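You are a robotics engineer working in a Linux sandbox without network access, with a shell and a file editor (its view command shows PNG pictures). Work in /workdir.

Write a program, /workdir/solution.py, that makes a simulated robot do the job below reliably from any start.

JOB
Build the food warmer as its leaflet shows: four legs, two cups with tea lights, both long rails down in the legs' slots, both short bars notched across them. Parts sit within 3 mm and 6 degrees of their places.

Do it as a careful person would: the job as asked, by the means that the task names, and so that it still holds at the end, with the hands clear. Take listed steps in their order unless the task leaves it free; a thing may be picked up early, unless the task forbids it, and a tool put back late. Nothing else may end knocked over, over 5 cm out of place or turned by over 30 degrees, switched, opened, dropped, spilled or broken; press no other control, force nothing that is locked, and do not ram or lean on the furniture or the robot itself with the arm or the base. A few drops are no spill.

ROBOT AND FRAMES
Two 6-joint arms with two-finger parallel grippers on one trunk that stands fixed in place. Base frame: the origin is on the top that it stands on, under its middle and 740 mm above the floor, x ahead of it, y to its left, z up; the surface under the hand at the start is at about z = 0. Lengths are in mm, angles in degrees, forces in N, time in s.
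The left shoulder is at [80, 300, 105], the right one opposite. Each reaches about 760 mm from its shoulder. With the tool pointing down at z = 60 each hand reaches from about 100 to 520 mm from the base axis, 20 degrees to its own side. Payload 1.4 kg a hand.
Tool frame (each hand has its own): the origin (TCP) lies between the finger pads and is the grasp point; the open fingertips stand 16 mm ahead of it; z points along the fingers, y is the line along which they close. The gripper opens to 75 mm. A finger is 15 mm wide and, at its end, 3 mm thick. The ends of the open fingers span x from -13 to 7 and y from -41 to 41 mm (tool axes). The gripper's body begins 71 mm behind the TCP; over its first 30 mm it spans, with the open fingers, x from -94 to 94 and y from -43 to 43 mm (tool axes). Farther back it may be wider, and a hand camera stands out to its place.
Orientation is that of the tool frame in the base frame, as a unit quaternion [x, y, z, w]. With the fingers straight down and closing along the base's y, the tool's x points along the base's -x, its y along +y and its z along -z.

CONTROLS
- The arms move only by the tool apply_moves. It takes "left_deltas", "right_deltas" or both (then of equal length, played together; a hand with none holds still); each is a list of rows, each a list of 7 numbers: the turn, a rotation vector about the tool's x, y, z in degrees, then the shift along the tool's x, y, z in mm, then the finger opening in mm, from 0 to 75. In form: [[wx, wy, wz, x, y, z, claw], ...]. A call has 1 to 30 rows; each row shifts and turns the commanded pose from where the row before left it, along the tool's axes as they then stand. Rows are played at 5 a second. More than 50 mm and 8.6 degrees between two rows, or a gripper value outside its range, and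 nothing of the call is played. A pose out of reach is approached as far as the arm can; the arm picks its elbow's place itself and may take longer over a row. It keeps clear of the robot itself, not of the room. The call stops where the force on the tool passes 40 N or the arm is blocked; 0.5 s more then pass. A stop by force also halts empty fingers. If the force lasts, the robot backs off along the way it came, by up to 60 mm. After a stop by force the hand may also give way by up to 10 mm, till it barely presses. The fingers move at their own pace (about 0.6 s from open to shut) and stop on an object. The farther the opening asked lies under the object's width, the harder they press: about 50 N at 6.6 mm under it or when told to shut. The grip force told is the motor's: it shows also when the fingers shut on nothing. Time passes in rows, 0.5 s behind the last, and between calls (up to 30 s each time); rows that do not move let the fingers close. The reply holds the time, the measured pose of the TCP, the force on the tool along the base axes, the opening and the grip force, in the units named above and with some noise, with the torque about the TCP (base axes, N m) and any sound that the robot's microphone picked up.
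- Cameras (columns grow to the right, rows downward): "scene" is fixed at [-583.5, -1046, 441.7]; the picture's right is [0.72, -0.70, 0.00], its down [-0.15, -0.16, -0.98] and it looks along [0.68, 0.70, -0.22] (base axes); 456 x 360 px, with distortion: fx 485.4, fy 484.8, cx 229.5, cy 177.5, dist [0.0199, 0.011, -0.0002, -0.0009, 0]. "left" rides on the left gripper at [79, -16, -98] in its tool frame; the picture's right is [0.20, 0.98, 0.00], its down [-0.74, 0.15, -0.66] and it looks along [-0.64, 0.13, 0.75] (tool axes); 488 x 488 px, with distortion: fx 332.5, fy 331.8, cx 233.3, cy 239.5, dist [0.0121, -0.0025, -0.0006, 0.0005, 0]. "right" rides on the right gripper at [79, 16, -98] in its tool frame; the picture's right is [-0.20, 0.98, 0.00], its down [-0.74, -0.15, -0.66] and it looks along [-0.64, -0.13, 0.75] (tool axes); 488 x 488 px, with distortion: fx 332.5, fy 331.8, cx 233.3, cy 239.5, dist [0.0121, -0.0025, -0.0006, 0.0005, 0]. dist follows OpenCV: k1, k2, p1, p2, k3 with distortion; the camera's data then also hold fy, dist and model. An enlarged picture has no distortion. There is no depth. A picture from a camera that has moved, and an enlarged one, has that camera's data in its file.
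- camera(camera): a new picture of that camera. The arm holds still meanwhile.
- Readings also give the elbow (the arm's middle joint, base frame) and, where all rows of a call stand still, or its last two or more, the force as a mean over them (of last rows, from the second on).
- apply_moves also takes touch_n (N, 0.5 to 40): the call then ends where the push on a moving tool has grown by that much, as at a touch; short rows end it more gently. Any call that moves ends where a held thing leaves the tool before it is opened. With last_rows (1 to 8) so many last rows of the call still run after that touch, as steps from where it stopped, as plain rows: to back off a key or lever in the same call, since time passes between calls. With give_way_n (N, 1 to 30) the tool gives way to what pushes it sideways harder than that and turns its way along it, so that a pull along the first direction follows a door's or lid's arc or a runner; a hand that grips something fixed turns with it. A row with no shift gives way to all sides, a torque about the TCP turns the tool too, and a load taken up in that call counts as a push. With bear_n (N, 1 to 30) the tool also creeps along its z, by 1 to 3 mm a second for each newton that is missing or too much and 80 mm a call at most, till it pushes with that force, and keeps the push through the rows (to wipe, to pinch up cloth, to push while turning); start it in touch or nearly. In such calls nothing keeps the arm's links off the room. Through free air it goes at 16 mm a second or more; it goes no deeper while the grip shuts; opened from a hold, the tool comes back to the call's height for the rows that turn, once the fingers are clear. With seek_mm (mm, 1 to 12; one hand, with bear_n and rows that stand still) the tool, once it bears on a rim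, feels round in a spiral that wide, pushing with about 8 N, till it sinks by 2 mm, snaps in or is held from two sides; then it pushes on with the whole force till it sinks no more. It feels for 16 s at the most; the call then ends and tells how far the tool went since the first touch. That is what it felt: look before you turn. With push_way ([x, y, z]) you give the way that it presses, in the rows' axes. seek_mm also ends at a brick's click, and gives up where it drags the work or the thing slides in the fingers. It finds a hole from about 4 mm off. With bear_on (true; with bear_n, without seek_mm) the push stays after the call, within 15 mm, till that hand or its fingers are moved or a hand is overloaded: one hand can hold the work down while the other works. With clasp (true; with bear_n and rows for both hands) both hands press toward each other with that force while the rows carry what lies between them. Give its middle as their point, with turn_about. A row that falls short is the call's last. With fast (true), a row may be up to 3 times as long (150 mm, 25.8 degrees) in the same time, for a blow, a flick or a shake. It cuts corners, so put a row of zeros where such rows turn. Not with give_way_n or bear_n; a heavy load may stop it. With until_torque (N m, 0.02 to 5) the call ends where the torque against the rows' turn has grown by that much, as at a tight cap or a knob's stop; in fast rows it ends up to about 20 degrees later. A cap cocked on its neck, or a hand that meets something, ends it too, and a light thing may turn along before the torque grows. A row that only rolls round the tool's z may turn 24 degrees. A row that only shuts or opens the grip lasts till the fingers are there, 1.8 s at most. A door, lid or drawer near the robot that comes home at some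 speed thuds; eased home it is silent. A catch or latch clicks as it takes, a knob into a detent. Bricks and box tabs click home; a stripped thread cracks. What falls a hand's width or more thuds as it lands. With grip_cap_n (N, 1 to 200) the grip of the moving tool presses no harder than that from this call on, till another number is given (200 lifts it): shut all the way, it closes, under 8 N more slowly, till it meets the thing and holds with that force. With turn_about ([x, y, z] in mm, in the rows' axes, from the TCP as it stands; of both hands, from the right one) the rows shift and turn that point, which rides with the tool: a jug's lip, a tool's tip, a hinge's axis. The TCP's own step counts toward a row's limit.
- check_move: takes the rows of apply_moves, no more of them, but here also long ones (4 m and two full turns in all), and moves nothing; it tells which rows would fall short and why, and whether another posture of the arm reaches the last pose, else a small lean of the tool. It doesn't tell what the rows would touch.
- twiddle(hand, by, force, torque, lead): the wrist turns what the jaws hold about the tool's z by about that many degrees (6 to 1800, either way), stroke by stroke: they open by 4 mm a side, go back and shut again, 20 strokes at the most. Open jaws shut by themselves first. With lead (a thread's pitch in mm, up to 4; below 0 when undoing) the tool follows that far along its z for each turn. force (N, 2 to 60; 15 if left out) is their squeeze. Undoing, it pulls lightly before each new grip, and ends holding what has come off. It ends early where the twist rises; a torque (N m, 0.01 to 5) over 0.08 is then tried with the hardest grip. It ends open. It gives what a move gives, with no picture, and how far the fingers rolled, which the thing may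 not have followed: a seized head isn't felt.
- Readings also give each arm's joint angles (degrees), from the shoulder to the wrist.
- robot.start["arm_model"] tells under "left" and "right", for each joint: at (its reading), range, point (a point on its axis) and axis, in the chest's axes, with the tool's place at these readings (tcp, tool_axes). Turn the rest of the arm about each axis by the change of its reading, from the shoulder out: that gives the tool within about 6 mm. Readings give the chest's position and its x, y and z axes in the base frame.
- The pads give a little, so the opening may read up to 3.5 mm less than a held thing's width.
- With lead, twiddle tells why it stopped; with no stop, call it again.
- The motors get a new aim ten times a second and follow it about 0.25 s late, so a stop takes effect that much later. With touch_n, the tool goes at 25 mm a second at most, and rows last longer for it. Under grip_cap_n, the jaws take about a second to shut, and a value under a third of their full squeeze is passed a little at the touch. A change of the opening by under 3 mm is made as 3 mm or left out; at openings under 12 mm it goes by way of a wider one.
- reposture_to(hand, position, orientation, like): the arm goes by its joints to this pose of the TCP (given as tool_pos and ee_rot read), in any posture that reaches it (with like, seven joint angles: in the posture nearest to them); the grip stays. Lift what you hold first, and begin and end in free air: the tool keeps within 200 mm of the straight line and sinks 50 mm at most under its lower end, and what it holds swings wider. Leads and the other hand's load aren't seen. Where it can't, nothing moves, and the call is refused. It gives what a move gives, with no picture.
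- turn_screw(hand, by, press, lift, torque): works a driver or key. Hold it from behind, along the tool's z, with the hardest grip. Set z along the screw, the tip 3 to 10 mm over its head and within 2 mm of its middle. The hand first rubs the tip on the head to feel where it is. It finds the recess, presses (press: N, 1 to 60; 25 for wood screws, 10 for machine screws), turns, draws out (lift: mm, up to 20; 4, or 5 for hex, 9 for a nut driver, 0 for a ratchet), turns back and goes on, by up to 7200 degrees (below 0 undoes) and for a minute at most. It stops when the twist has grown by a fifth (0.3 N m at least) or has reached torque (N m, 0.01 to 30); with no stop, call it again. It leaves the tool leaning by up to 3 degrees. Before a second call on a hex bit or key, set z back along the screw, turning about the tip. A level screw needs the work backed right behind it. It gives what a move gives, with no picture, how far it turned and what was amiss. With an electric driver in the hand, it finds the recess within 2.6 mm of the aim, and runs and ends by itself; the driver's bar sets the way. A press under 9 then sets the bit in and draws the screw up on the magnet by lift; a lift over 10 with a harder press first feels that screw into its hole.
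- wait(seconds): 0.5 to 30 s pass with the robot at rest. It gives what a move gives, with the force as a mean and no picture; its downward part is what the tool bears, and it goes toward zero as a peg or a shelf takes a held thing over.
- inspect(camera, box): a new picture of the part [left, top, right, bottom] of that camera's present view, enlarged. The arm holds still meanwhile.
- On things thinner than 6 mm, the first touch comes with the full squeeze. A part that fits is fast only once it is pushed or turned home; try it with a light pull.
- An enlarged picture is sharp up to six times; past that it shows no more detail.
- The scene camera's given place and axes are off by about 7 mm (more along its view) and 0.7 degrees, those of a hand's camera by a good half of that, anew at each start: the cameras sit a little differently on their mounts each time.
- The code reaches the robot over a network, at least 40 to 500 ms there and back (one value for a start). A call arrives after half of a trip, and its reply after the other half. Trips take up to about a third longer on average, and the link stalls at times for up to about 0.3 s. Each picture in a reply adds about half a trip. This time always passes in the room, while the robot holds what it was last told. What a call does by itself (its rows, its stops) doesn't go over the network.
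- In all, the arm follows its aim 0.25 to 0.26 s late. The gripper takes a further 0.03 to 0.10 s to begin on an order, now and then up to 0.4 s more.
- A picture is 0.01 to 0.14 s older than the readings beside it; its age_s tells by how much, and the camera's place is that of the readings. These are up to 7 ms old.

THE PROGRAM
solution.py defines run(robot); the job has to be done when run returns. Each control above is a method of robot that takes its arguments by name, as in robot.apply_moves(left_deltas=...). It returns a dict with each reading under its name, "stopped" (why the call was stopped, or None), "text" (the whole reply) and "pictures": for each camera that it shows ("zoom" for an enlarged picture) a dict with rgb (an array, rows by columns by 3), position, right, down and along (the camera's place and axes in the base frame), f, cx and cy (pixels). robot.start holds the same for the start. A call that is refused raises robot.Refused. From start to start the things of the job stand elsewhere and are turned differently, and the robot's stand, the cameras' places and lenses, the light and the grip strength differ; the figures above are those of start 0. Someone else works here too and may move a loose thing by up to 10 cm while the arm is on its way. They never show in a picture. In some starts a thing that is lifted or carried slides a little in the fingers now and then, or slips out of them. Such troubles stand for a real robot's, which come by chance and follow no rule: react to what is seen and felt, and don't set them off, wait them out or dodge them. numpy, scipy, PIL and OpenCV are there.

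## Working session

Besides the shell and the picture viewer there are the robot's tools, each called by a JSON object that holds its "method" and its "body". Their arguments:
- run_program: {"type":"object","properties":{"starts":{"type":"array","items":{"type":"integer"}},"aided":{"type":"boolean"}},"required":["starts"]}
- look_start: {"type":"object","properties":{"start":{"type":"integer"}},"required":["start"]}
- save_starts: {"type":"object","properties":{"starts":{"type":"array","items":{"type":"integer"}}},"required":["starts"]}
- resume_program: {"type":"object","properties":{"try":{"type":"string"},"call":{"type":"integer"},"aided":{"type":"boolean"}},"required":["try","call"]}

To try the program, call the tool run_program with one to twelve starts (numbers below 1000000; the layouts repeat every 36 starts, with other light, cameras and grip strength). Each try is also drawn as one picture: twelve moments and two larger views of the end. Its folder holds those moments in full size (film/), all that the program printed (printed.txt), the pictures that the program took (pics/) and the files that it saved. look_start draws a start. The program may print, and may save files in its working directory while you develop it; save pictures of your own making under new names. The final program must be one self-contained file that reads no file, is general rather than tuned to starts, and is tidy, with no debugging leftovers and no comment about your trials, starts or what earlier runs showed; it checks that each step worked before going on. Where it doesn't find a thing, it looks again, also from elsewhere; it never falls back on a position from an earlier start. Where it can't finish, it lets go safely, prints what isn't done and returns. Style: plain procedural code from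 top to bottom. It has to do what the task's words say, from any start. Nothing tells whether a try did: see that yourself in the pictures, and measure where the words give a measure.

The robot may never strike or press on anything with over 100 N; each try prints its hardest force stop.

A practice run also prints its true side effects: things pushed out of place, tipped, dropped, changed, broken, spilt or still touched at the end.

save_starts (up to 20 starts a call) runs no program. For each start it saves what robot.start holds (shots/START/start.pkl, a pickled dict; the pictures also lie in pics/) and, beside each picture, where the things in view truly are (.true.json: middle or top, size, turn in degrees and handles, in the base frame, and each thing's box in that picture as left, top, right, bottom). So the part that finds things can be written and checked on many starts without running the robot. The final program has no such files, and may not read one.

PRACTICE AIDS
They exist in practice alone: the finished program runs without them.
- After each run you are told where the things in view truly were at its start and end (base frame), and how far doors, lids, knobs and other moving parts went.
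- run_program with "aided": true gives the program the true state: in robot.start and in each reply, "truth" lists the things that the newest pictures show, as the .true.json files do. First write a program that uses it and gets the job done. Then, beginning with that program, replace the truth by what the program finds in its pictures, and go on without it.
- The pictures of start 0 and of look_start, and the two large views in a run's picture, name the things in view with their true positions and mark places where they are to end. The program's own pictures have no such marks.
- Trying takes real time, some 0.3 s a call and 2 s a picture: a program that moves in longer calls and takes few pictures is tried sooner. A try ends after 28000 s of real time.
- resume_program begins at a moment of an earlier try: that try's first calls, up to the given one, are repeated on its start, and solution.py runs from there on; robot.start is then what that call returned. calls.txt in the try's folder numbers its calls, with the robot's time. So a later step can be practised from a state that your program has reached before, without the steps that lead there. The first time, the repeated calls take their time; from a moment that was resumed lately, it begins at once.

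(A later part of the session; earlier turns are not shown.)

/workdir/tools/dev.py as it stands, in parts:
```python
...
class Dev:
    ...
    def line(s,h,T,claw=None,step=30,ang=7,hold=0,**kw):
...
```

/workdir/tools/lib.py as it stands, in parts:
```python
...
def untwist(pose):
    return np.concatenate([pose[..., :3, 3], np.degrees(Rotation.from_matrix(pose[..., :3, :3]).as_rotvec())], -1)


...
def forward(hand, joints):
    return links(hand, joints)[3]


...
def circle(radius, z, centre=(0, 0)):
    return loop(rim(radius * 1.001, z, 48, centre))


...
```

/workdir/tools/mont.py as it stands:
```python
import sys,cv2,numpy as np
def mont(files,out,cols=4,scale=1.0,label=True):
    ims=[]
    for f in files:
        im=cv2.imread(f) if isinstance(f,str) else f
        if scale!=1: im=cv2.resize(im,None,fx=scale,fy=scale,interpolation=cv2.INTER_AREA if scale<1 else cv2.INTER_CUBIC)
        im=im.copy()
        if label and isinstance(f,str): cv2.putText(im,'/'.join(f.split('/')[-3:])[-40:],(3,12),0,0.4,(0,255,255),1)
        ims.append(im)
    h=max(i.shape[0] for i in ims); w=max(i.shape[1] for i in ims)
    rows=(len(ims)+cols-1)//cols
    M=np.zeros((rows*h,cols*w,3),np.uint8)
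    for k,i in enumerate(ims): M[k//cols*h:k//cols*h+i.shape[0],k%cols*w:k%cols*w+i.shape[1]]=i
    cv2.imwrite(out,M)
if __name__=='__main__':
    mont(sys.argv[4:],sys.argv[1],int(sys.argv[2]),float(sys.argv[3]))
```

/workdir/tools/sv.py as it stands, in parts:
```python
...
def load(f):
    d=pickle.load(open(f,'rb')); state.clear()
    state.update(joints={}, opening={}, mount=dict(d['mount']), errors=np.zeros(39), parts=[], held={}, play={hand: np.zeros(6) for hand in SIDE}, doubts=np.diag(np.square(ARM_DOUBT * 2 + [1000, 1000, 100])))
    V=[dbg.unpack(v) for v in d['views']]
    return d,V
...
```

{"method": "run_program", "body": {"starts": [0,4,6,26,32,22], "aided": true}}

```text
start 0: the program ran to its end; ended at 444 s after 339 calls; force stops 0; side effects: none; picture: runs/019_start0/film.png
truly, at the start (base frame, mm): cast iron warmer base middle [347.0, 20.0, 18.0], turned -80.0 degrees; slotted brass leg middle [424.0, 292.0, 52.0], turned -104.0 degrees; slotted brass leg middle [486.0, 277.0, 52.0], turned -14.0 degrees; slotted brass leg middle [409.0, 230.0, 52.0], turned -14.0 degrees; slotted brass leg middle [471.0, 215.0, 52.0], turned -104.0 degrees; long steel rail middle [233.0, -299.0, 12.0], turned -96.0 degrees; short copper bar middle [139.0, -109.0, 12.0], turned -102.0 degrees; red candle cup middle [305.0, 284.0, 10.0], turned 53.0 degrees; tea light middle [156.0, 156.0, 12.0], turned 61.0 degrees; long steel rail middle [520.0, 27.0, 12.0], turned -79.0 degrees; short copper bar middle [350.0, -273.0, 20.0], turned -91.0 degrees; red candle cup middle [207.0, -82.0, 10.0], turned 89.0 degrees; tea light middle [317.0, 365.0, 12.0], turned 96.0 degrees; bar rack middle [370.0, -273.0, 9.0], turned -91.0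 degrees; leg rack middle [447.0, 254.0, 14.0], turned -104.0 degrees; warmer leaflet middle [583.0, -315.0, 133.0], turned -90.0 degrees
truly, at the end (base frame, mm): cast iron warmer base middle [347.0, 20.0, 18.0], turned -80.0 degrees; slotted brass leg middle [424.0, 292.0, 52.0], turned -104.0 degrees; slotted brass leg middle [486.0, 277.0, 52.0], turned -14.0 degrees; slotted brass leg middle [409.0, 230.0, 52.0], turned -14.0 degrees; slotted brass leg middle [471.0, 215.0, 52.0], turned -104.0 degrees; long steel rail middle [233.0, -299.0, 12.0], turned -96.0 degrees; short copper bar middle [139.0, -109.0, 12.0], turned -102.0 degrees; red candle cup middle [305.0, 284.0, 10.0], turned 53.0 degrees; tea light middle [156.0, 156.0, 12.0], turned 61.0 degrees; long steel rail middle [520.0, 27.0, 12.0], turned -79.0 degrees; short copper bar middle [350.0, -273.0, 20.0], turned -91.0 degrees; red candle cup middle [207.0, -82.0, 10.0], turned 89.0 degrees; tea light middle [317.0, 365.0, 12.0], turned 96.0 degrees; white nozzle middle [311.0, -486.0, 28.0], turned -90.0 degrees; square post middle [435.0, -545.0, 104.0], turned -90.0 degrees; nozzle cradle middle [321.0, -485.0, 14.0], turned -90.0 degrees
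[0, 0, 0, 0, 0] 1

start 4: the program crashed; ended at 284 s after 218 calls; force stops 0; side effects: none; picture: runs/019_start4/film.png
truly, at the start (base frame, mm): cast iron warmer base middle [250.0, 327.0, 18.0], turned -85.0 degrees; slotted brass leg middle [320.0, 608.0, 52.0], turned -89.0 degrees; slotted brass leg middle [384.0, 609.0, 52.0], turned 1.0 degrees; slotted brass leg middle [321.0, 544.0, 52.0], turned 1.0 degrees; slotted brass leg middle [385.0, 545.0, 52.0], turned -89.0 degrees; long steel rail middle [169.0, 9.0, 12.0], turned -130.0 degrees; short copper bar middle [228.0, 159.0, 12.0], turned 0.0 degrees; red candle cup middle [461.0, 492.0, 10.0], turned -175.0 degrees; tea light middle [29.0, 497.0, 12.0], turned 132.0 degrees; long steel rail middle [407.0, 73.0, 20.0], turned -89.0 degrees; short copper bar middle [527.0, 291.0, 12.0], turned 143.0 degrees; red candle cup middle [540.0, 562.0, 10.0], turned -34.0 degrees; tea light middle [216.0, 528.0, 12.0], turned -47.0 degrees; plunger handle middle [342.0, -305.0, 16.0], turned -90.0 degrees; nozzle clip middle [237.0, -320.0, 14.0], turned -90.0 degrees; square post middle [434.0, -345.0, 104.0], turned -90.0 degrees
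truly, at the end (base frame, mm): cast iron warmer base middle [250.0, 327.0, 18.0], turned -85.0 degrees; slotted brass leg middle [320.0, 608.0, 52.0], turned -89.0 degrees; slotted brass leg middle [384.0, 609.0, 52.0], turned 1.0 degrees; slotted brass leg middle [321.0, 544.0, 52.0], turned 1.0 degrees; slotted brass leg middle [385.0, 545.0, 52.0], turned -89.0 degrees; long steel rail middle [169.0, 9.0, 12.0], turned -130.0 degrees; short copper bar middle [228.0, 159.0, 12.0], turned 0.0 degrees; red candle cup middle [461.0, 492.0, 10.0], turned -175.0 degrees; tea light middle [29.0, 497.0, 12.0], turned 132.0 degrees; long steel rail middle [407.0, 73.0, 20.0], turned -89.0 degrees; short copper bar middle [527.0, 291.0, 12.0], turned 143.0 degrees; red candle cup middle [540.0, 562.0, 10.0], turned -34.0 degrees; tea light middle [216.0, 528.0, 12.0], turned -47.0 degrees; bar rack middle [347.0, 71.0, 9.0], turned -89.0 degrees; leg rack middle [353.0, 577.0, 14.0], turned -89.0 degrees
[0, 0, 0, 0, 0] 0
Traceback (most recent call last):
  File "solution.py", line 1160, in run
    try: _run(dbg.Wrap(robot))
         ~~~~^^^^^^^^^^^^^^^^^
  File "solution.py", line 1152, in run
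    settle(h,g,Jp/np.array([.5,.5,1.5,1.2,1.2,1.5])[:,None])
    ~~~~~~^^^^^^^^^^^^^^^^^^^^^^^^^^^^^^^^^^^^^^^^^^^^^^^^^^
  File "solution.py", line 932, in settle
    lead(hand, [angles(hand) + steps[costs.argmin()]])
    ~~~~^^^^^^^^^^^^^^^^^^^^^^^^^^^^^^^^^^^^^^^^^^^^^^
  File "solution.py", line 898, in lead
    play(hand, np.where(moving, aims, resting), **options)
    ~~~~^^^^^^^^^^^^^^^^^^^^^^^^^^^^^^^^^^^^^^^^^^^^^^^^^^
  File "solution.py", line 882, in play
    raise RuntimeError(f"the {hand} arm was stopped: {reply['stopped']}")
RuntimeError: the right arm was stopped: stopped in row 2 (right hand): the arm was blocked; the commanded pose is now the measured one

start 6: the program ran to its end; ended at 445 s after 325 calls; force stops 0; side effects: none; picture: runs/019_start6/film.png
truly, at the start (base frame, mm): cast iron warmer base middle [334.0, 37.0, 18.0], turned -89.0 degrees; slotted brass leg middle [355.0, 289.0, 52.0], turned -62.0 degrees; slotted brass leg middle [413.0, 319.0, 52.0], turned 28.0 degrees; slotted brass leg middle [386.0, 232.0, 52.0], turned 28.0 degrees; slotted brass leg middle [442.0, 263.0, 52.0], turned -62.0 degrees; long steel rail middle [382.0, -205.0, 20.0], turned -103.0 degrees; short copper bar middle [304.0, -187.0, 20.0], turned -103.0 degrees; red candle cup middle [193.0, 316.0, 10.0], turned -114.0 degrees; tea light middle [200.0, -12.0, 12.0], turned 153.0 degrees; long steel rail middle [452.0, -230.0, 3.0], turned 79.0 degrees; short copper bar middle [185.0, -161.0, 12.0], turned 96.0 degrees; tea light middle [524.0, 92.0, 12.0], turned -172.0 degrees; leg rack middle [399.0, 276.0, 14.0], turned -62.0 degrees; bar rack middle [362.0, -200.0, 9.0], turned -103.0 degrees; warmer leaflet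 middle [584.0, -315.0, 133.0], turned -90.0 degrees; white nozzle middle [311.0, -486.0, 28.0], turned -90.0 degrees
truly, at the end (base frame, mm): cast iron warmer base middle [334.0, 37.0, 18.0], turned -89.0 degrees; slotted brass leg middle [355.0, 289.0, 52.0], turned -62.0 degrees; slotted brass leg middle [413.0, 319.0, 52.0], turned 28.0 degrees; slotted brass leg middle [386.0, 232.0, 52.0], turned 28.0 degrees; slotted brass leg middle [442.0, 263.0, 52.0], turned -62.0 degrees; long steel rail middle [382.0, -205.0, 20.0], turned -103.0 degrees; short copper bar middle [304.0, -187.0, 20.0], turned -103.0 degrees; red candle cup middle [193.0, 316.0, 10.0], turned -114.0 degrees; tea light middle [200.0, -12.0, 12.0], turned 153.0 degrees; long steel rail middle [452.0, -230.0, 3.0], turned 79.0 degrees; short copper bar middle [185.0, -161.0, 12.0], turned 96.0 degrees; red candle cup middle [191.0, 199.0, 10.0], turned 116.0 degrees; tea light middle [524.0, 92.0, 12.0], turned -172.0 degrees; white nozzle middle [311.0, -486.0, 28.0], turned -90.0 degrees; square post middle [435.0, -545.0, 104.0], turned -90.0 degrees; nozzle cradle middle [321.0, -485.0, 14.0], turned -90.0 degrees
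[0, 1, 0, 0, 0] 1

start 26: the program ran to its end; ended at 394 s after 299 calls; force stops 0; side effects: none; picture: runs/019_start26/film.png
truly, at the start (base frame, mm): cast iron warmer base middle [519.0, 130.0, 18.0], turned 9.0 degrees; slotted brass leg middle [378.0, 390.0, 52.0], turned -72.0 degrees; slotted brass leg middle [439.0, 409.0, 52.0], turned 18.0 degrees; slotted brass leg middle [398.0, 329.0, 52.0], turned 17.0 degrees; slotted brass leg middle [458.0, 349.0, 52.0], turned -72.0 degrees; long steel rail middle [354.0, 120.0, 12.0], turned 102.0 degrees; short copper bar middle [141.0, -209.0, 12.0], turned -91.0 degrees; red candle cup middle [283.0, 352.0, 10.0], turned -20.0 degrees; tea light middle [245.0, 159.0, 12.0], turned 93.0 degrees; long steel rail middle [460.0, -153.0, 12.0], turned -92.0 degrees; short copper bar middle [188.0, 32.0, 12.0], turned -13.0 degrees; red candle cup middle [168.0, 382.0, 10.0], turned -145.0 degrees; tea light middle [205.0, 240.0, 12.0], turned 172.0 degrees; leg rack middle [418.0, 369.0, 14.0], turned -72.0 degrees; white nozzle middle [311.0, -386.0, 28.0], turned -90.0 degrees; square post middle [435.0, -445.0, 104.0], turned -90.0 degrees
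truly, at the end (base frame, mm): cast iron warmer base middle [519.0, 130.0, 18.0], turned 9.0 degrees; slotted brass leg middle [378.0, 390.0, 52.0], turned -72.0 degrees; slotted brass leg middle [439.0, 409.0, 52.0], turned 18.0 degrees; slotted brass leg middle [398.0, 329.0, 52.0], turned 17.0 degrees; slotted brass leg middle [458.0, 349.0, 52.0], turned -72.0 degrees; long steel rail middle [354.0, 120.0, 12.0], turned 102.0 degrees; short copper bar middle [141.0, -209.0, 12.0], turned -91.0 degrees; red candle cup middle [283.0, 352.0, 10.0], turned -20.0 degrees; tea light middle [245.0, 159.0, 12.0], turned 93.0 degrees; long steel rail middle [460.0, -153.0, 12.0], turned -92.0 degrees; short copper bar middle [188.0, 32.0, 12.0], turned -13.0 degrees; red candle cup middle [168.0, 382.0, 10.0], turned -145.0 degrees; tea light middle [205.0, 240.0, 12.0], turned 172.0 degrees; square post middle [435.0, -445.0, 104.0], turned -90.0 degrees; white nozzle middle [311.0, -386.0, 28.0], turned -90.0 degrees; nozzle cradle middle [321.0, -385.0, 14.0], turned -90.0 degrees
[1, 0, 0, 0, 0] 1

start 32: the program ran to its end; ended at 281 s after 181 calls; force stops 0; side effects: none; picture: runs/019_start32/film.png
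truly, at the start (base frame, mm): cast iron warmer base middle [319.0, 422.0, 18.0], turned -106.0 degrees; slotted brass leg middle [295.0, 676.0, 52.0], turned -66.0 degrees; slotted brass leg middle [353.0, 702.0, 52.0], turned 24.0 degrees; slotted brass leg middle [321.0, 618.0, 52.0], turned 24.0 degrees; slotted brass leg middle [379.0, 644.0, 52.0], turned -66.0 degrees; long steel rail middle [383.0, 143.0, 20.0], turned -108.0 degrees; short copper bar middle [307.0, 167.0, 20.0], turned -108.0 degrees; red candle cup middle [125.0, 409.0, 10.0], turned 82.0 degrees; tea light middle [34.0, 502.0, 12.0], turned 31.0 degrees; long steel rail middle [141.0, 181.0, 12.0], turned 84.0 degrees; short copper bar middle [345.0, 155.0, 20.0], turned -108.0 degrees; red candle cup middle [501.0, 375.0, 10.0], turned 28.0 degrees; tea light middle [134.0, 694.0, 12.0], turned 73.0 degrees; square post middle [435.0, -245.0, 104.0], turned -90.0 degrees; plunger handle middle [342.0, -205.0, 16.0], turned -90.0 degrees; nozzle clip middle [237.0, -220.0, 14.0], turned -90.0 degrees
truly, at the end (base frame, mm): cast iron warmer base middle [319.0, 422.0, 18.0], turned -106.0 degrees; slotted brass leg middle [295.0, 676.0, 52.0], turned -66.0 degrees; slotted brass leg middle [353.0, 702.0, 52.0], turned 24.0 degrees; slotted brass leg middle [321.0, 618.0, 52.0], turned 24.0 degrees; slotted brass leg middle [379.0, 644.0, 52.0], turned -66.0 degrees; long steel rail middle [383.0, 143.0, 20.0], turned -108.0 degrees; short copper bar middle [307.0, 167.0, 20.0], turned -108.0 degrees; red candle cup middle [125.0, 409.0, 10.0], turned 82.0 degrees; tea light middle [34.0, 502.0, 12.0], turned 31.0 degrees; long steel rail middle [141.0, 181.0, 12.0], turned 84.0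 degrees; short copper bar middle [345.0, 155.0, 20.0], turned -108.0 degrees; red candle cup middle [501.0, 375.0, 10.0], turned 28.0 degrees; tea light middle [134.0, 694.0, 12.0], turned 73.0 degrees; thumb nut middle [217.0, -455.0, 9.0], turned -90.0 degrees; lock pin middle [232.0, -400.0, 8.0], turned -90.0 degrees; stuffer base middle [362.0, -420.0, 37.0], turned -90.0 degrees
[0, 0, 0, 0, 0] 1

start 22: the program ran to its end; ended at 256 s after 189 calls; force stops 0; side effects: none; picture: runs/019_start22/film.png
truly, at the start (base frame, mm): cast iron warmer base middle [349.0, 382.0, 18.0], turned 172.0 degrees; slotted brass leg middle [246.0, 644.0, 52.0], turned -76.0 degrees; slotted brass leg middle [308.0, 659.0, 52.0], turned 14.0 degrees; slotted brass leg middle [262.0, 582.0, 52.0], turned 14.0 degrees; slotted brass leg middle [324.0, 597.0, 52.0], turned -76.0 degrees; long steel rail middle [341.0, 147.0, 20.0], turned -110.0 degrees; short copper bar middle [75.0, 122.0, 12.0], turned 138.0 degrees; red candle cup middle [172.0, 313.0, 10.0], turned 23.0 degrees; tea light middle [83.0, 561.0, 12.0], turned -152.0 degrees; long steel rail middle [379.0, 133.0, 20.0], turned -110.0 degrees; short copper bar middle [304.0, 160.0, 20.0], turned -110.0 degrees; red candle cup middle [97.0, 705.0, 10.0], turned -101.0 degrees; tea light middle [110.0, 444.0, 12.0], turned 7.0 degrees; square post middle [385.0, -295.0, 103.0], turned -90.0 degrees; round plunger rod middle [385.0, -245.0, 72.0], turned -90.0 degrees; square post middle [385.0, -195.0, 104.0], turned -90.0 degrees
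truly, at the end (base frame, mm): cast iron warmer base middle [349.0, 382.0, 18.0], turned 172.0 degrees; slotted brass leg middle [246.0, 644.0, 52.0], turned -76.0 degrees; slotted brass leg middle [308.0, 659.0, 52.0], turned 14.0 degrees; slotted brass leg middle [262.0, 582.0, 52.0], turned 14.0 degrees; slotted brass leg middle [324.0, 597.0, 52.0], turned -76.0 degrees; long steel rail middle [341.0, 147.0, 20.0], turned -110.0 degrees; short copper bar middle [75.0, 122.0, 12.0], turned 138.0 degrees; red candle cup middle [172.0, 313.0, 10.0], turned 23.0 degrees; tea light middle [83.0, 561.0, 12.0], turned -152.0 degrees; long steel rail middle [379.0, 133.0, 20.0], turned -110.0 degrees; short copper bar middle [304.0, 160.0, 20.0], turned -110.0 degrees; red candle cup middle [97.0, 705.0, 10.0], turned -101.0 degrees; tea light middle [110.0, 444.0, 12.0], turned 7.0 degrees; square post middle [385.0, -295.0, 104.0], turned -90.0 degrees; stuffer base middle [312.0, -470.0, 37.0], turned -90.0 degrees; lock pin middle [182.0, -450.0, 8.0], turned -90.0 degrees
[0, 0, 0, 0, 0] 2
```

```bash
cd /workdir; cut -c1-200 runs/019_start0/dbg.txt | head -120
```

```text
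[ 52   68s] fit 1 fingers share 0.78 off [-4.67  3.98  1.28  0.25 -0.29  0.02] sd [0.07 0.04 0.15 0.06 0.1  0.08]
[ 52   68s] fit 2 fingers share 0.76 off [ 0.05  1.14 -5.32 -0.16  0.07 -0.16] sd [0.06 0.04 0.13 0.05 0.09 0.08]
[ 52   69s] fit 3 warmer share 0.76 off [-1.53  0.56 -6.84 -0.89  0.77  1.72] sd [0.48 0.22 1.12 0.5  0.35 0.13]
[ 52   71s] fit 4 warmer share 0.76 off [-0.15 -0.01  0.11 -0.05  0.13  0.  ] sd [0.44 0.21 1.01 0.45 0.31 0.12]
[ 52   71s] fit 5 warmer share 0.71 off [ 7.52 -2.69  1.36 -0.44 -0.4  -0.12] sd [0.4  0.4  0.92 0.29 0.27 0.13]
[ 52   72s] fit 6 warmer share 0.71 off [-2.84  2.61  1.73  0.16  0.05  0.14] sd [0.29 0.37 0.97 0.33 0.3  0.16]
[ 52   72s] fit 7 warmer share 0.73 off [ 2.53  1.22  0.34 -0.   -0.06 -0.01] sd [0.43 0.29 0.93 0.29 0.26 0.15]
[ 52   72s] fit 8 warmer share 0.71 off [ 2.02  2.8  -5.35 -0.35 -0.92  0.72] sd [0.37 0.49 0.89 0.29 0.34 0.18]
[ 52   72s] fit 9 warmer share 0.69 off [-0.42 -2.64 -1.07 -0.38 -0.34  0.08] sd [0.49 0.32 1.09 0.36 0.31 0.13]
[ 52   72s] fit 10 warmer share 0.71 off [-1.36 -0.73  1.36 -0.02  0.2   0.01] sd [0.25 0.37 0.9  0.3  0.32 0.15]
[ 52   72s] fit 11 warmer share 0.69 off [-1.23 -0.55 -0.56 -0.19  0.05  0.01] sd [0.28 0.66 0.86 0.26 0.3  0.17]
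[ 52   73s] fit 12 cup share 0.63 off [-1.66 -1.05 -0.88 -0.23  0.05 -0.  ] sd [0.47 1.42 2.78 0.88 0.92 0.1 ]
[ 52   73s] fit 13 cup share 0.69 off [-0.45 -1.05  1.88  0.37  0.33  0.  ] sd [0.49 0.53 3.23 0.95 0.95 0.1 ]
[ 52   73s] fit 14 cup share 0.66 off [-1.05 -1.43  1.08  0.06  0.19 -0.  ] sd [1.19 0.5  3.36 0.96 0.96 0.1 ]
[ 52   73s] candidate cup 21 0.89 [210. -84.] [np.float64(0.63), np.float64(0.69), np.float64(0.66)]
[ 52   73s] fit 15 cup share 0.62 off [-0.15  2.48  1.22 -0.14  0.1   0.  ] sd [0.54 0.64 3.05 0.96 0.95 0.1 ]
[ 52   73s] fit 16 cup share 0.75 off [-1.11  0.63  1.17 -0.23 -0.05  0.  ] sd [0.49 0.52 3.5  0.95 0.96 0.1 ]
[ 52   73s] fit 17 cup share 0.63 off [0.34 0.26 2.06 0.25 0.31 0.  ] sd [0.64 0.58 3.38 0.96 0.96 0.1 ]
[ 52   73s] candidate cup 21 0.85 [310. 282.] [np.float64(0.62), np.float64(0.75), np.float64(0.63)]
[ 52   73s] fit 18 light share 0.45 off [ 1.46  1.19  0.16 -0.36  0.14  0.  ] sd [0.98 1.97 3.18 0.96 0.97 0.1 ]
[ 52   74s] fit 19 light share 0.50 off [-0.03  1.22  0.08 -0.38 -0.1   0.  ] sd [0.69 1.7  3.37 0.96 0.96 0.1 ]
[ 52   74s] fit 20 light share 0.40 off [ 0.41 -2.87 -1.09  0.   -0.09  0.  ] sd [0.9  0.79 3.76 0.97 0.97 0.1 ]
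[ 52   74s] candidate light 17 0.82 [158. 156.] [np.float64(0.45), np.float64(0.5), np.float64(0.4)]
[ 52   74s] fit 21 light share 0.50 off [ 1.56 -3.26 -3.02  0.02 -0.17 -0.  ] sd [0.8  0.54 3.57 0.95 0.98 0.1 ]
[ 52   74s] fit 22 light share 0.41 off [ 1.62 -2.76 -2.08  0.16 -0.04  0.  ] sd [0.69 0.93 3.69 0.99 0.97 0.1 ]
[ 52   74s] fit 23 light share 0.41 off [ 0.77 -0.15 -1.5  -0.24  0.1  -0.  ] sd [1.31 1.85 3.31 0.97 0.97 0.1 ]
[ 52   74s] candidate light 17 0.81 [322. 364.] [np.float64(0.5), np.float64(0.41), np.float64(0.41)]
[ 52   74s] fit 24 leg share 0.47 off [ 0.5   0.06 -0.69 -0.18 -0.1   1.41] sd [3.11 1.46 2.78 0.7  0.88 3.04]
[ 52   74s] fit 25 leg share 0.56 off [-1.77  0.33 -0.12  0.12  0.13 14.71] sd [1.82 1.58 3.42 0.73 0.78 3.4 ]
[ 52   75s] fit 26 leg share 0.52 off [  0.24   1.01   0.72  -0.23   0.05 -10.89] sd [1.26 2.56 3.13 0.9  0.73 3.57]
[ 52   75s] candidate leg 9 0.63 [412. 228.] [np.float64(0.47), np.float64(0.56), np.float64(0.52)]
[ 52   75s] fit 27 leg share 0.64 off [ -2.63  -2.76  -0.83  -0.37   1.16 -16.71] sd [0.53 1.58 3.34 0.62 0.47 1.71]
[ 52   75s] fit 28 leg share 0.60 off [ 1.23 -0.07  0.52  0.3  -0.13 12.78] sd [3.26 1.64 2.6  0.7  0.89 2.8 ]
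[ 52   76s] fit 29 leg share 0.57 off [  2.84  -1.85   1.57   0.32   0.06 -12.71] sd [2.99 1.22 3.16 0.7  0.91 3.24]
[ 52   76s] candidate leg 9 0.63 [426. 288.] [np.float64(0.64), np.float64(0.6), np.float64(0.57)]
[ 52   76s] fit 30 leg share 0.54 off [  0.3   -1.79   0.09   0.14  -0.19 -11.84] sd [2.49 2.4  2.55 0.81 0.81 3.37]
[ 52   77s] fit 31 leg share 0.52 off [-1.03 -0.73 -0.32  0.08  0.36 14.92] sd [0.73 2.11 3.34 0.85 0.57 2.58]
[ 52   77s] fit 32 leg share 0.62 off [  0.62  -1.61   0.68   0.3   -0.05 -16.01] sd [2.69 1.46 3.23 0.72 0.9  3.54]
[ 52   77s] candidate leg 9 0.61 [472. 212.] [np.float64(0.54), np.float64(0.52), np.float64(0.62)]
[ 52   78s] fit 33 leg share 0.55 off [ 0.52 -0.62 -0.49 -0.13 -0.19 12.04] sd [1.77 2.96 2.34 0.88 0.76 3.33]
[ 52   78s] fit 34 leg share 0.59 off [  3.48  -0.59  -0.43   0.24  -0.33 -13.49] sd [2.06 0.98 3.45 0.6  0.8  2.52]
[ 52   78s] fit 35 leg share 0.56 off [  0.16   0.93   0.62  -0.08   0.11 -10.1 ] sd [1.55 2.65 2.92 0.88 0.77 3.67]
[ 52   78s] candidate leg 9 0.61 [490. 274.] [np.float64(0.55), np.float64(0.59), np.float64(0.56)]
[ 52   81s] fit 36 rail share 0.60 off [-1.62 -3.21 -1.27 -5.05 -0.35 -0.01] sd [1.23 0.52 2.9  1.01 1.28 0.25]
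[ 52   81s] fit 37 rail share 0.76 off [-0.32 -0.82 -0.   -0.41  0.12 -0.12] sd [0.83 0.35 3.77 0.85 1.44 0.25]
[ 52   81s] fit 38 rail share 0.65 off [-0.24 -1.78  0.05 -2.49 -0.21  0.07] sd [2.5  0.49 3.22 1.05 1.02 0.29]
[ 52   81s] candidate rail 4 0.76 [ 232. -298.] [np.float64(0.6), np.float64(0.76), np.float64(0.65)]
[ 52   81s] fit 39 rail share 0.61 off [-6.58  0.19 -0.79  0.09 -0.54  1.61] sd [1.11 1.83 2.44 1.25 0.86 0.67]
[ 52   82s] fit 40 rail share 0.67 off [-7.91 -0.99 -1.27  0.03  0.31  0.88] sd [0.69 1.98 2.28 1.18 1.05 0.94]
[ 52   82s] fit 41 rail share 0.66 off [-7.53  0.12 -2.3   0.09  0.75  1.18] sd [1.16 1.49 2.84 1.15 1.02 0.56]
[ 52   82s] candidate rail 4 0.67 [518.  30.] [np.float64(0.61), np.float64(0.67), np.float64(0.66)]
[ 52   84s] fit 42 bar share 0.74 off [-1.91 -1.89  1.93 -0.67  0.2  -1.29] sd [0.98 1.25 2.87 1.1  1.2  0.58]
[ 52   84s] fit 43 bar share 0.77 off [ 1.97 -0.29 -0.15 -1.59  0.05 -1.26] sd [1.18 0.35 3.48 0.91 1.47 0.26]
[ 52   85s] fit 44 bar share 0.63 off [ 0.01 -3.23  1.5  -0.91  0.05 -0.91] sd [2.34 1.87 2.75 1.24 0.79 0.58]
[ 52   85s] candidate bar 4 0.76 [ 350. -274.] [np.float64(0.74), np.float64(0.77), np.float64(0.63)]
[ 52   85s] fit 45 bar share 0.81 off [-2.96 -0.53  0.82  3.16 -0.2   0.89] sd [0.87 0.29 3.01 0.77 1.48 0.2 ]
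[ 52   85s] fit 46 bar share 0.72 off [ 1.58 -1.05 -1.84  0.23 -0.19  1.35] sd [1.41 0.92 3.08 0.99 1.14 0.41]
[ 52   86s] fit 47 bar share 0.84 off [-0.2   0.06  0.13  1.82  0.08  1.02] sd [1.59 0.34 3.33 0.89 1.29 0.24]
[ 52   86s] candidate bar 4 0.63 [ 140. -108.] [np.float64(0.81), np.float64(0.72), np.float64(0.84)]
[ 52   86s] PARTS cup(210,-83) e[ 3. -1. -2.] y0 t180 cup(309,281) e[ 4. -3. -1.] y0 t180 light(158,157) e[ 2.  1. -1.] y0 t0 light(324,361) e[ 7. -4. -4.] y0 t0 leg(413,227) e[ 4. -3. -1.] y-1 t0 leg
[ 52   89s] fixtures [ 588.82 -319.36  129.42]
[ 52   89s] errors [-0.91  0.5  -0.36 -0.03 -0.33 -0.   -0.36 -0.29 -0.12 -1.05  0.98 -1.97 -0.12 -0.02  0.12  0.1   0.05 -0.03] [ 0.16 -0.36 -0.37  0.1  -0.32 -0.   -0.73 -0.29  0.06  0.13  0.87  0.2
[ 52   89s] travel left gap 4.55 0 1 0 [-37.74  17.3  -10.11  69.35 -14.37  42.35]
[ 54   98s] arrive [ 1.2  -3.46 -3.68 -0.35  0.21 -0.28]
[ 61  102s] settle 7 [-0.18  0.18  0.13 -0.68 -0.32 -0.21]
[ 62  103s] stroke [ 0.    1.22 -0.03  0.    0.    0.09] [ 0.2   0.1  -7.75  0.86  0.38  0.22]
[ 63  103s] glide [ -1.29  -1.3  -10.49  -0.24   0.3   -0.07]
[ 64  105s] glide2 [ -1.99  -1.87 -16.38  -0.42   0.53   0.07]
[ 66  107s] arrive [-2.73 -1.16 -5.4  -0.51  0.99 -0.27]
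[ 78  115s] settle 11 [-4.77 -3.59 -2.61 -0.    0.14  0.82]
[ 79  115s] stroke [ 0.    0.84 -0.1  -0.04  0.   -0.12] [ 2.88  2.08 -1.76  0.01 -0.22 -1.11]
[ 80  116s] glide [-0.27 -0.   -5.66  0.14 -0.16  0.02]
[ 81  117s] glide2 [ -0.32   0.02 -13.33   0.23  -0.26   0.02]
[ 83  119s] arrive [-2.44 -0.13  1.62  0.2  -0.06 -0.16]
[ 88  123s] settle 5 [ 0.35 -0.62  0.17  0.09  0.18 -0.46]
[ 89  123s] stroke [ 0.    1.12 -0.    0.    0.02 -0.02] [-0.21  0.35 -8.23 -0.1  -0.2   0.72]
[ 90  124s] glide [ 1.58  1.34 -6.5   0.14 -0.17 -0.  ]
[ 91  125s] glide2 [  0.72   1.3  -15.15   0.07  -0.09   0.07]
[ 93  127s] arrive [ 2.81 -0.1   3.68  0.55 -0.45 -0.12]
[102  132s] settle 9 [-0.08  0.04 -0.31 -0.   -0.55 -0.76]
[103  133s] stroke [ 0.    0.64  0.47 -0.11  0.09 -0.15] [-1.41 -0.78 -5.68  0.04  0.69  1.3 ]
[104  134s] glide [ 2.09  1.36 -4.74  0.28 -0.44  0.06]
[105  135s] glide2 [  1.39   0.79 -15.68   0.25  -0.43   0.06]
[107  136s] arrive [ 1.21 -1.66 -0.22  0.11 -0.41 -0.65]
[111  139s] settle 4 [-0.18  0.17  0.16 -0.49  0.15 -0.14]
[112  139s] stroke [-0.03  1.57 -0.09  0.15  0.12 -0.04] [-0.38 -0.18 -9.76  0.59 -0.02  0.24]
[113  140s] glide [ 1.44  0.69 -5.36  0.12 -0.18  0.05]
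[114  141s] glide2 [  0.27  -0.3  -15.57  -0.12   0.11   0.05]
[116  143s] arrive [ 0.88  0.95 -2.42 -0.02  0.38  0.19]
[120  146s] settle 4 [ 0.69 -0.21  0.5  -0.21 -0.12  0.11]
[121  147s] stroke [0.   0.47 0.   0.   0.03 0.  ] [-0.4   0.2  -4.05  0.28  0.16 -0.16]
[122  148s] glide [-0.86 -0.61 -6.88 -0.06  0.09 -0.  ]
[123  148s] glide2 [ -0.07  -0.08 -14.94   0.01  -0.01   0.  ]
[125  150s] arrive [-2.1   1.97  0.76 -0.06  0.02  0.78]
[136  158s] settle 11 [ 0.44  0.38 -0.17  0.58  0.35 -0.12]
[137  159s] stroke [ 0.    0.61 -0.04  0.    0.   -0.21] [-0.07 -0.32 -3.58 -0.76 -0.43  0.38]
[138  160s] glide [ 1.59  1.11 -3.98  0.24 -0.38  0.02]
[139  162s] glide2 [  0.93   0.89 -14.1    0.11  -0.19   0.04]
[141  165s] arrive [-0.22 -0.45  2.09  0.15 -0.11 -0.29]
[149  172s] settle 8 [ 0.54  0.29 -0.03 -0.35 -0.1   0.26]
[150  173s] stroke [-0.03  0.96 -0.1   0.    0.03 -0.16] [ 0.14 -0.15 -5.74  0.4   0.12 -0.26]
[151  173s] glide [ 0.47  0.26 -6.45  0.03 -0.07  0.05]
[152  174s] glide2 [  0.09   0.18 -15.95   0.09  -0.03  -0.18]
[154  176s] arrive [-0.06 -0.86 -1.33 -0.24 -0.08 -0.24]
[158  178s] settle 4 [ 0.26 -0.7  -0.56 -0.1   0.12 -0.32]
[159  179s] stroke [ 0.    0.61 -0.2   0.18  0.    0.16] [-0.23  0.43 -2.54  0.1  -0.07  0.32]
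[160  180s] glide [-0.96 -0.83 -7.14 -0.24  0.27 -0.04]
[161  181s] glide2 [ -0.26  -0.73 -14.99  -0.08  -0.07   0.14]
[163  182s] arrive [-2.57 -0.17  1.82 -0.06  0.11  0.36]
[166  184s] settle 3 [ 0.34 -0.25 -0.    0.21  0.15 -0.35]
[167  185s] stroke [0.   0.22 0.18 0.   0.   0.14] [-0.8  -0.13 -2.4  -0.23 -0.14  0.39]
[168  186s] glide [ 0.22  0.25 -9.32 -0.05  0.08 -0.01]
[169  186s] glide2 [  1.15   0.78 -16.8   -0.01  -0.04  -0.02]
[171  188s] arrive [-0.78  0.51 -1.07  0.06  0.15 -0.09]
[174  190s] settle 3 [-0.65 -0.15 -0.64 -0.06  0.23  0.1 ]
[175  190s] stroke [-0.04  0.31 -0.22  0.12  0.    0.06] [ 0.72  0.03 -0.24  0.07 -0.24 -0.26]
[176  191s] glide [ 0.36  0.24 -8.1   0.04 -0.08 -0.01]
[177  192s] glide2 [  1.34   0.98 -15.49   0.05  -0.09  -0.01]
[179  194s] arrive [ 1.72 -1.08 -1.31 -0.23 -0.16 -0.39]
[191  203s] settle 11 [-1.17 -0.09 -0.36 -0.32  0.05 -0.35]
```

```bash
cd /workdir; python - <<'E'
import pickle,numpy as np
np.set_printoptions(precision=2,suppress=True,linewidth=200,formatter={'float':lambda x:'%5.2f'%x})
d=pickle.load(open('runs/019_start0/log.pkl','rb'))
for l in d['led'][:45]:
    want=(l['end']-l['start'])*l['moving']; got=l['q']+l['play']-l['start']
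    if abs(want).max()>9: continue
    print(l['call'],'w',want,'g',got,'lag',l['aim']-l['q'])
E
grep -v "fit \|candidate" runs/019_start4/dbg.txt | tail -8 | cut -c1-200
```

```text
55 w [ 0.00 -0.41 -0.25  0.00  0.83  0.00] g [ 0.00 -0.02 -0.12  0.00  0.56  0.16] lag [-0.25 -1.75 -1.18 -0.86  1.27  0.38]
56 w [ 0.00 -0.49  0.00  0.00  0.15  0.48] g [ 0.00 -0.85  0.05 -0.05  0.38  0.29] lag [-0.27 -1.32 -0.81 -0.59  0.92  1.10]
57 w [ 0.00  0.32  0.00  0.00 -0.23  0.18] g [ 0.00  0.14 -0.07 -0.06 -0.05  0.13] lag [-0.19  1.49 -0.57 -0.53 -1.18  1.06]
58 w [ 0.00  0.24  0.00  0.00  0.00 -0.81] g [-0.00  0.66 -0.16  0.02  0.00 -1.05] lag [-0.15  1.00 -0.41 -0.69 -0.88 -0.61]
59 w [ 0.00 -0.30  0.00  0.00  0.00  0.00] g [-0.14 -0.16  0.05 -0.02  0.00 -0.19] lag [-0.01 -1.65 -0.52 -0.53 -0.61 -0.16]
60 w [ 0.00 -0.19  0.00  0.00  0.30  0.00] g [ 0.00 -0.19  0.04  0.00  0.24  0.00] lag [-0.03 -1.60 -0.56 -0.56  1.04 -0.20]
61 w [ 0.00  0.00  0.00  0.00  0.00  0.25] g [ 0.00  0.00  0.00  0.00  0.00  0.19] lag [-0.05 -1.10 -0.52 -0.60  0.64  1.16]
62 w [ 0.00  0.95  0.00  0.00  0.00  0.00] g [ 0.00  1.22 -0.03  0.00  0.00  0.09] lag [-0.07  0.87 -0.47 -0.58  0.56  0.68]
63 w [-0.00 -0.16  2.04 -1.88  0.00 -0.00] g [-0.01 -0.17  2.56 -1.99  0.00  0.06] lag [-0.00 -1.59  0.50 -1.14  0.54  0.62]
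64 w [ 0.00 -0.09  1.43 -1.74 -0.00 -0.07] g [ 0.00  0.05  1.24 -1.03  0.06 -0.14] lag [-0.02 -1.80  1.21 -1.96  0.49 -0.62]
67 w [ 0.00 -0.19 -0.82  0.00  0.00 -0.91] g [ 0.00  0.00 -1.81 -0.18 -0.01 -0.89] lag [ 0.37 -2.19 -0.17 -0.79 -0.74 -0.78]
68 w [ 0.00  0.00  0.68  0.41  0.00  0.00] g [ 0.02 -0.12  1.08  0.15  0.00 -0.14] lag [ 0.35 -1.39  0.72  1.42 -0.77 -0.29]
69 w [ 0.00 -0.13  0.00  0.00  0.00  0.18] g [ 0.04 -0.04  0.00  0.01 -0.05  0.41] lag [ 0.30 -2.28  0.58  0.76 -0.68  0.70]
70 w [ 0.00  0.00  0.00  0.00 -0.18  0.19] g [ 0.00  0.00  0.00  0.12 -0.03  0.19] lag [ 0.36 -1.71  0.61  0.63 -1.34  0.78]
71 w [ 0.00  0.00  0.00  0.00 -0.31  0.78] g [ 0.00  0.02  0.07  0.03 -0.40  0.55] lag [ 0.36 -1.74  0.47  0.61 -1.28  1.01]
72 w [ 0.00 -0.16  0.00  0.00  0.00  0.70] g [ 0.00  0.00  0.02  0.00 -0.07  0.51] lag [ 0.33 -2.50  0.45  0.63 -0.80  1.11]
73 w [ 0.00 -0.17  0.00  0.00  0.00  0.42] g [ 0.02 -0.18  0.00  0.04  0.00  0.52] lag [ 0.28 -2.42  0.49  0.56 -0.84  0.93]
74 w [ 0.00  0.00  0.00  0.00  0.00 -0.07] g [ 0.01 -0.10  0.46 -0.04 -0.05  0.00] lag [ 0.27 -1.66 -0.02  0.74 -0.74 -0.89]
75 w [ 0.00  0.16 -0.53  0.00  0.00 -0.24] g [ 0.00  0.10 -0.12  0.00  0.00 -0.23] lag [ 0.35  0.92 -1.05  0.65 -0.91 -0.84]
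76 w [ 0.00  0.00 -0.39  0.00  0.00  0.00] g [ 0.00 -0.08  0.04 -0.09  0.00  0.00] lag [ 0.31  0.37 -1.38  0.83 -0.86 -0.50]
77 w [ 0.00  0.00 -0.31  0.00  0.00  0.00] g [ 0.00  0.01 -0.12  0.00  0.00  0.00] lag [ 0.31  0.17 -1.47  0.66 -0.86 -0.48]
78 w [ 0.00  0.00 -0.20  0.00  0.00  0.00] g [ 0.00  0.19 -1.24  0.21  0.00  0.00] lag [ 0.29 -0.02 -0.35  0.42 -0.70 -0.53]
79 w [ 0.00  0.82  0.00  0.00  0.00  0.00] g [ 0.00  0.84 -0.10 -0.04  0.00 -0.12] lag [ 0.33  0.87 -0.25  0.60 -0.86 -0.29]
80 w [-0.00 -0.66  2.93 -2.27  0.00 -0.00] g [ 0.02 -0.92  2.82 -2.12  0.00  0.00] lag [ 0.25 -2.16  0.95 -1.60 -0.71 -0.40]
81 w [-0.00 -0.28  2.82 -2.32  0.00 -0.00] g [ 0.00 -0.75  2.99 -2.37  0.00  0.00] lag [ 0.31 -1.94  0.67 -1.40 -0.73 -0.33]
83 w [ 0.37 -1.04  7.94 -5.14  0.13  0.20] g [ 0.51 -1.72  8.62 -5.23  0.16  0.53] lag [ 0.46 -1.73  0.16 -1.35  0.92  0.62]
84 w [ 0.00  0.58 -0.50  0.00 -0.36  0.00] g [ 0.00  0.20 -0.18 -0.13 -0.38  0.05] lag [ 0.31  1.41 -1.22 -0.71 -1.30  0.36]
85 w [ 0.00  0.27 -0.14  0.00  0.00  0.00] g [ 0.00  0.00 -0.03 -0.10 -0.12  0.01] lag [ 0.32  1.52 -1.20 -0.61 -0.74  0.35]
86 w [ 0.00  0.20  0.00  0.00  0.17 -0.19] g [ 0.00  0.00  0.00 -0.10  0.09 -0.25] lag [ 0.28  1.72 -1.00 -0.51  1.01 -0.84]
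87 w [ 0.00  0.20  0.00  0.00  0.20 -0.54] g [ 0.00  0.51 -0.25  0.04  0.20 -0.61] lag [ 0.31  1.42 -0.62 -0.69  0.98 -0.80]
88 w [ 0.00 -0.28  0.21  0.00  0.00  0.00] g [ 0.00 -0.23  0.18  0.00  0.13 -0.13] lag [ 0.25 -1.89  0.35 -0.62  0.40 -0.38]
89 w [ 0.00  0.84  0.00  0.00  0.00  0.00] g [ 0.00  1.12 -0.00  0.00  0.02 -0.02] lag [ 0.27  1.25  0.09 -0.66  0.38 -0.36]
90 w [-0.00 -0.47  2.58 -2.11  0.00 -0.00] g [ 0.00 -0.19  1.84 -1.87  0.00  0.00] lag [ 0.21 -2.15  1.08 -1.63  0.38 -0.37]
91 w [-0.00 -0.66  3.16 -2.28  0.00 -0.00] g [ 0.06 -0.50  2.74 -2.13  0.00 -0.01] lag [ 0.15 -2.03  0.76 -1.53  0.51 -0.34]
93 w [ 0.40 -0.63  8.82 -6.64  0.24  0.22] g [ 0.00 -0.86  8.36 -6.67  0.49  0.00] lag [ 0.93 -1.63  0.80 -1.35  0.73  1.06]
94 w [ 0.00  0.21  0.46  0.00  0.42  0.00] g [ 0.00  0.59  0.36 -0.28  0.31  0.01] lag [ 0.57  1.20  0.71 -0.54  0.94  0.53]
95 w [ 0.00 -0.30  0.00  0.42  0.00  0.42] g [ 0.05 -0.06  0.00  0.62  0.01  0.36] lag [ 0.38 -2.04  0.32  1.15  0.44  1.01]
96 w [ 0.00  0.00 -0.29  0.00  0.00 -0.32] g [ 0.00  0.05 -1.04  0.13  0.00 -0.18] lag [ 0.41 -1.40 -0.37  0.57  0.45 -0.90]
97 w [ 0.00  0.00  0.62  0.00  0.00 -0.11] g [ 0.00 -0.16  0.97 -0.12  0.11 -0.34] lag [ 0.42 -1.07  0.47  0.83  0.32 -0.62]
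98 w [ 0.00  0.15 -0.29  0.00  0.00 -0.26] g [ 0.00  0.06 -0.01  0.00  0.02 -0.27] lag [ 0.45  1.39 -1.03  0.68  0.30 -0.69]
[196  202s] glide [-1.62  0.4  -6.69 -0.23 -0.11 -0.03]
[197  203s] glide2 [  0.84   0.27 -13.37  -0.19  -0.6   -0.17]
[199  204s] arrive [ 0.14  1.16  3.17 -0.04 -0.41  0.15]
[201  206s] settle 2 [-0.42 -0.34  0.18  0.53  0.25 -0.42]
[202  206s] stroke [ 0.   -0.07  0.99 -0.62  0.07  0.  ] [-0.25  0.68 -4.87 -0.65 -0.42  0.69]
[203  207s] glide [-0.42  0.02 -8.77  0.05  0.26  0.04]
[204  208s] glide2 [  0.15   0.01 -16.52   0.14   0.16  -0.05]
[206  210s] arrive [ 2.95 -2.23  2.87 -0.12 -0.52 -0.53]
```

```bash
cd /workdir; cat > tools/fr3.py <<'E'
import pickle,sys; sys.path.insert(0,'tools')
from lib import *
np.set_printoptions(precision=2,suppress=True,linewidth=200,formatter={'float':lambda x:'%5.2f'%x})
d=pickle.load(open(sys.argv[1],'rb')); h=sys.argv[2]; calls={l['call']:l for l in d['led'] if l['hand']==h}
R=[]
for l in d['log']:
    if l['call'] not in calls: continue
    q=l['q'][h]; T=forward(h,q); J=np.array([np.r_[(forward(h,q+.01*e)[:3,3]-T[:3,3])/1000,np.radians(untwist(forward(h,q+.01*e)@inv(T))[3:])]/np.radians(.01) for e in np.eye(6)])
    R.append((l['call'],l['aim'][h]-q,J@np.r_[l['r'][h+'_wrist_force'],l['r'][h+'_ft_torque']],q))
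lag=np.array([r[1] for r in R]); tau=np.array([r[2] for r in R])
K=[]
for j in range(6):
    A=np.c_[lag[:,j],np.ones(len(lag))]; c=np.linalg.lstsq(A,tau[:,j],rcond=None)[0]; K.append(c); print(j,c,'res deg',np.std(tau[:,j]-A@c)/abs(c[0]))
K=np.array(K)
for i in range(12,28): print(R[i][0],lag[i],(tau[i]-K[:,1])/K[:,0],R[i][3]-R[i-1][3])
E
python tools/fr3.py runs/019_start0/log.pkl left
```

```text
0 [-0.50  0.04] res deg 0.510995486969388
1 [ 0.24  0.03] res deg 2.1274778220024486
2 [-1.17 -0.46] res deg 0.7536367217456457
3 [ 0.44 -0.25] res deg 2.2754831092861516
4 [-0.03 -0.01] res deg 3.3066471659374543
5 [-0.04  0.04] res deg 3.194558987753486
66 [ 0.61 -2.18  0.85 -1.66 -1.25  0.80] [ 1.16 -2.93  1.21 -3.33  6.85  0.19] [ 0.90 -2.36 11.80 -6.22 -0.07  0.81]
67 [ 0.37 -2.19 -0.17 -0.79 -0.74 -0.78] [ 0.69  0.84 -0.30 -0.11  1.20 -0.91] [-0.00  0.05 -1.87 -0.18 -0.01 -1.09]
68 [ 0.35 -1.39  0.72  1.42 -0.77 -0.29] [-0.32 -2.07  0.91 -2.96 -3.12 -3.13] [ 0.02 -0.17  1.14  0.29  0.03 -0.14]
69 [ 0.30 -2.28  0.58  0.76 -0.68  0.70] [ 0.36 -0.41  0.42 -2.06  1.64  0.16] [ 0.04 -0.04 -0.00  0.01 -0.07  0.61]
70 [ 0.36 -1.71  0.61  0.63 -1.34  0.78] [-0.25 -0.93  0.19 -1.01 -3.31 -0.39] [-0.06  0.03 -0.03  0.12 -0.03  0.19]
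71 [ 0.36 -1.74  0.47  0.61 -1.28  1.01] [-0.39 -3.26  1.40 -4.00 -2.44 -3.76] [-0.01  0.05  0.10  0.03 -0.40  0.55]
72 [ 0.33 -2.50  0.45  0.63 -0.80  1.11] [ 0.08  0.09  0.15 -1.38 -1.31 -0.78] [ 0.03 -0.06  0.02 -0.02 -0.07  0.51]
73 [ 0.28 -2.42  0.49  0.56 -0.84  0.93] [-0.03 -0.81  0.35 -1.58 -1.81 -0.03] [ 0.05 -0.19 -0.04  0.06  0.04  0.52]
74 [ 0.27 -1.66 -0.02  0.74 -0.74 -0.89] [-0.24 -2.51  1.08 -3.22 -2.98 -5.32] [ 0.01 -0.10  0.50 -0.18 -0.10 -0.14]
75 [ 0.35  0.92 -1.05  0.65 -0.91 -0.84] [ 0.33  1.37 -1.24  2.60 -1.46  3.05] [-0.08  0.16 -0.18  0.10  0.17 -0.29]
76 [ 0.31  0.37 -1.38  0.83 -0.86 -0.50] [ 0.47  4.82 -1.96  3.56 -2.09  4.60] [ 0.04 -0.14  0.10 -0.19 -0.01  0.02]
77 [ 0.31  0.17 -1.47  0.66 -0.86 -0.48] [ 0.45  2.57 -1.24  2.23 -1.91  2.69] [-0.00  0.07 -0.18  0.11  0.00 -0.00]
78 [ 0.29 -0.02 -0.35  0.42 -0.70 -0.53] [ 2.07  4.09 -1.84  3.54  7.67  5.68] [ 0.02  0.19 -1.24  0.24 -0.15  0.05]
79 [ 0.33  0.87 -0.25  0.60 -0.86 -0.29] [ 0.47  4.78 -2.07  3.96 -0.57  4.81] [-0.04  0.84 -0.10 -0.18  0.16 -0.19]
80 [ 0.25 -2.16  0.95 -1.60 -0.71 -0.40] [ 0.55 -3.38  1.45 -3.95  2.75 -3.82] [ 0.08 -0.98  2.88 -2.12 -0.15  0.11]
81 [ 0.31 -1.94  0.67 -1.40 -0.73 -0.33] [-1.21 -3.46  1.02 -2.43 -7.03 -4.07] [-0.05 -0.75  2.99 -2.37  0.01 -0.07]
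```

```bash
cd /workdir; cat > tools/fr4.py <<'E'
import pickle,sys,glob; sys.path.insert(0,'tools')
import numpy as np,cv2
from mont import mont
ims=[np.full((300,400,3),255,np.uint8) for j in range(6)]; ims2=[i.copy() for i in ims]
cols=[(0,0,255),(0,160,0),(255,0,0),(0,160,200),(200,0,200),(0,0,0)]
S=[]
for k,f in enumerate(sorted(glob.glob(sys.argv[1]+'*/log.pkl'))):
    d=pickle.load(open(f,'rb')); prev={}
    Q={l['call']:l['q'] for l in d['log']}
    for l in d['led']:
        h=l['hand']
        if l['call']-1 not in Q: continue
        q0=Q[l['call']-1][h]; cmd=l['aim']-q0; got=l['q']-q0; want=(l['end']-l['start'])*l['moving']
        if l['n']==2 and abs(want).max()<3:
            S.append((want,l['q']+l['play']-l['start'],l['moving']))
            for j in range(6): cv2.circle(ims[j],(int(200+cmd[j]*55),int(150-got[j]*70)),1,cols[k%6],-1)
        else:
            for j in range(6):
                if l['moving'][j] and abs(want[j])<12: cv2.circle(ims2[j],(int(200+want[j]*40),int(150-(l['aim']-l['q'])[j]*50)),1,cols[k%6],-1)
for j in range(6):
    for im,sx,sy in((ims[j],55,70),(ims2[j],40,50)):
        for a in range(-4,5): cv2.line(im,(200+sx*a,147),(200+sx*a,153),(0,0,0)); cv2.line(im,(197,150+sy*a),(203,150+sy*a),(0,0,0))
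        cv2.putText(im,'j%d'%(j+1),(5,15),0,.5,(0,0,0)); cv2.rectangle(im,(0,0),(399,299),(0,0,0))
mont(ims+ims2,'pics/m.png',3)
W,Gt,M=(np.array(x) for x in zip(*S))
for j in range(6):
    m=M[:,j]&(abs(W[:,j])<.6); e=(Gt-W)[m,j]*np.sign(W[m,j]); print(j+1,m.sum(),'bias %.2f sd %.2f mad %.2f'%(e.mean(),e.std(),np.median(abs(e))),'still sd %.3f'%Gt[~M[:,j],j].std(),np.percentile(abs(Gt[~M[:,j],j]),[90,99]).round(2))
E
python tools/fr4.py runs/019
```

```text
1 10 bias 0.12 sd 0.17 mad 0.13 still sd 0.028 [0.04 0.13]
2 293 bias -0.02 sd 0.25 mad 0.16 still sd 0.095 [0.13 0.36]
3 302 bias 0.02 sd 0.33 mad 0.20 still sd 0.251 [0.32 0.92]
4 76 bias -0.01 sd 0.30 mad 0.20 still sd 0.183 [0.3  0.72]
5 112 bias -0.06 sd 0.17 mad 0.14 still sd 0.056 [0.08 0.26]
6 322 bias 0.00 sd 0.18 mad 0.13 still sd 0.109 [0.18 0.4 ]
```

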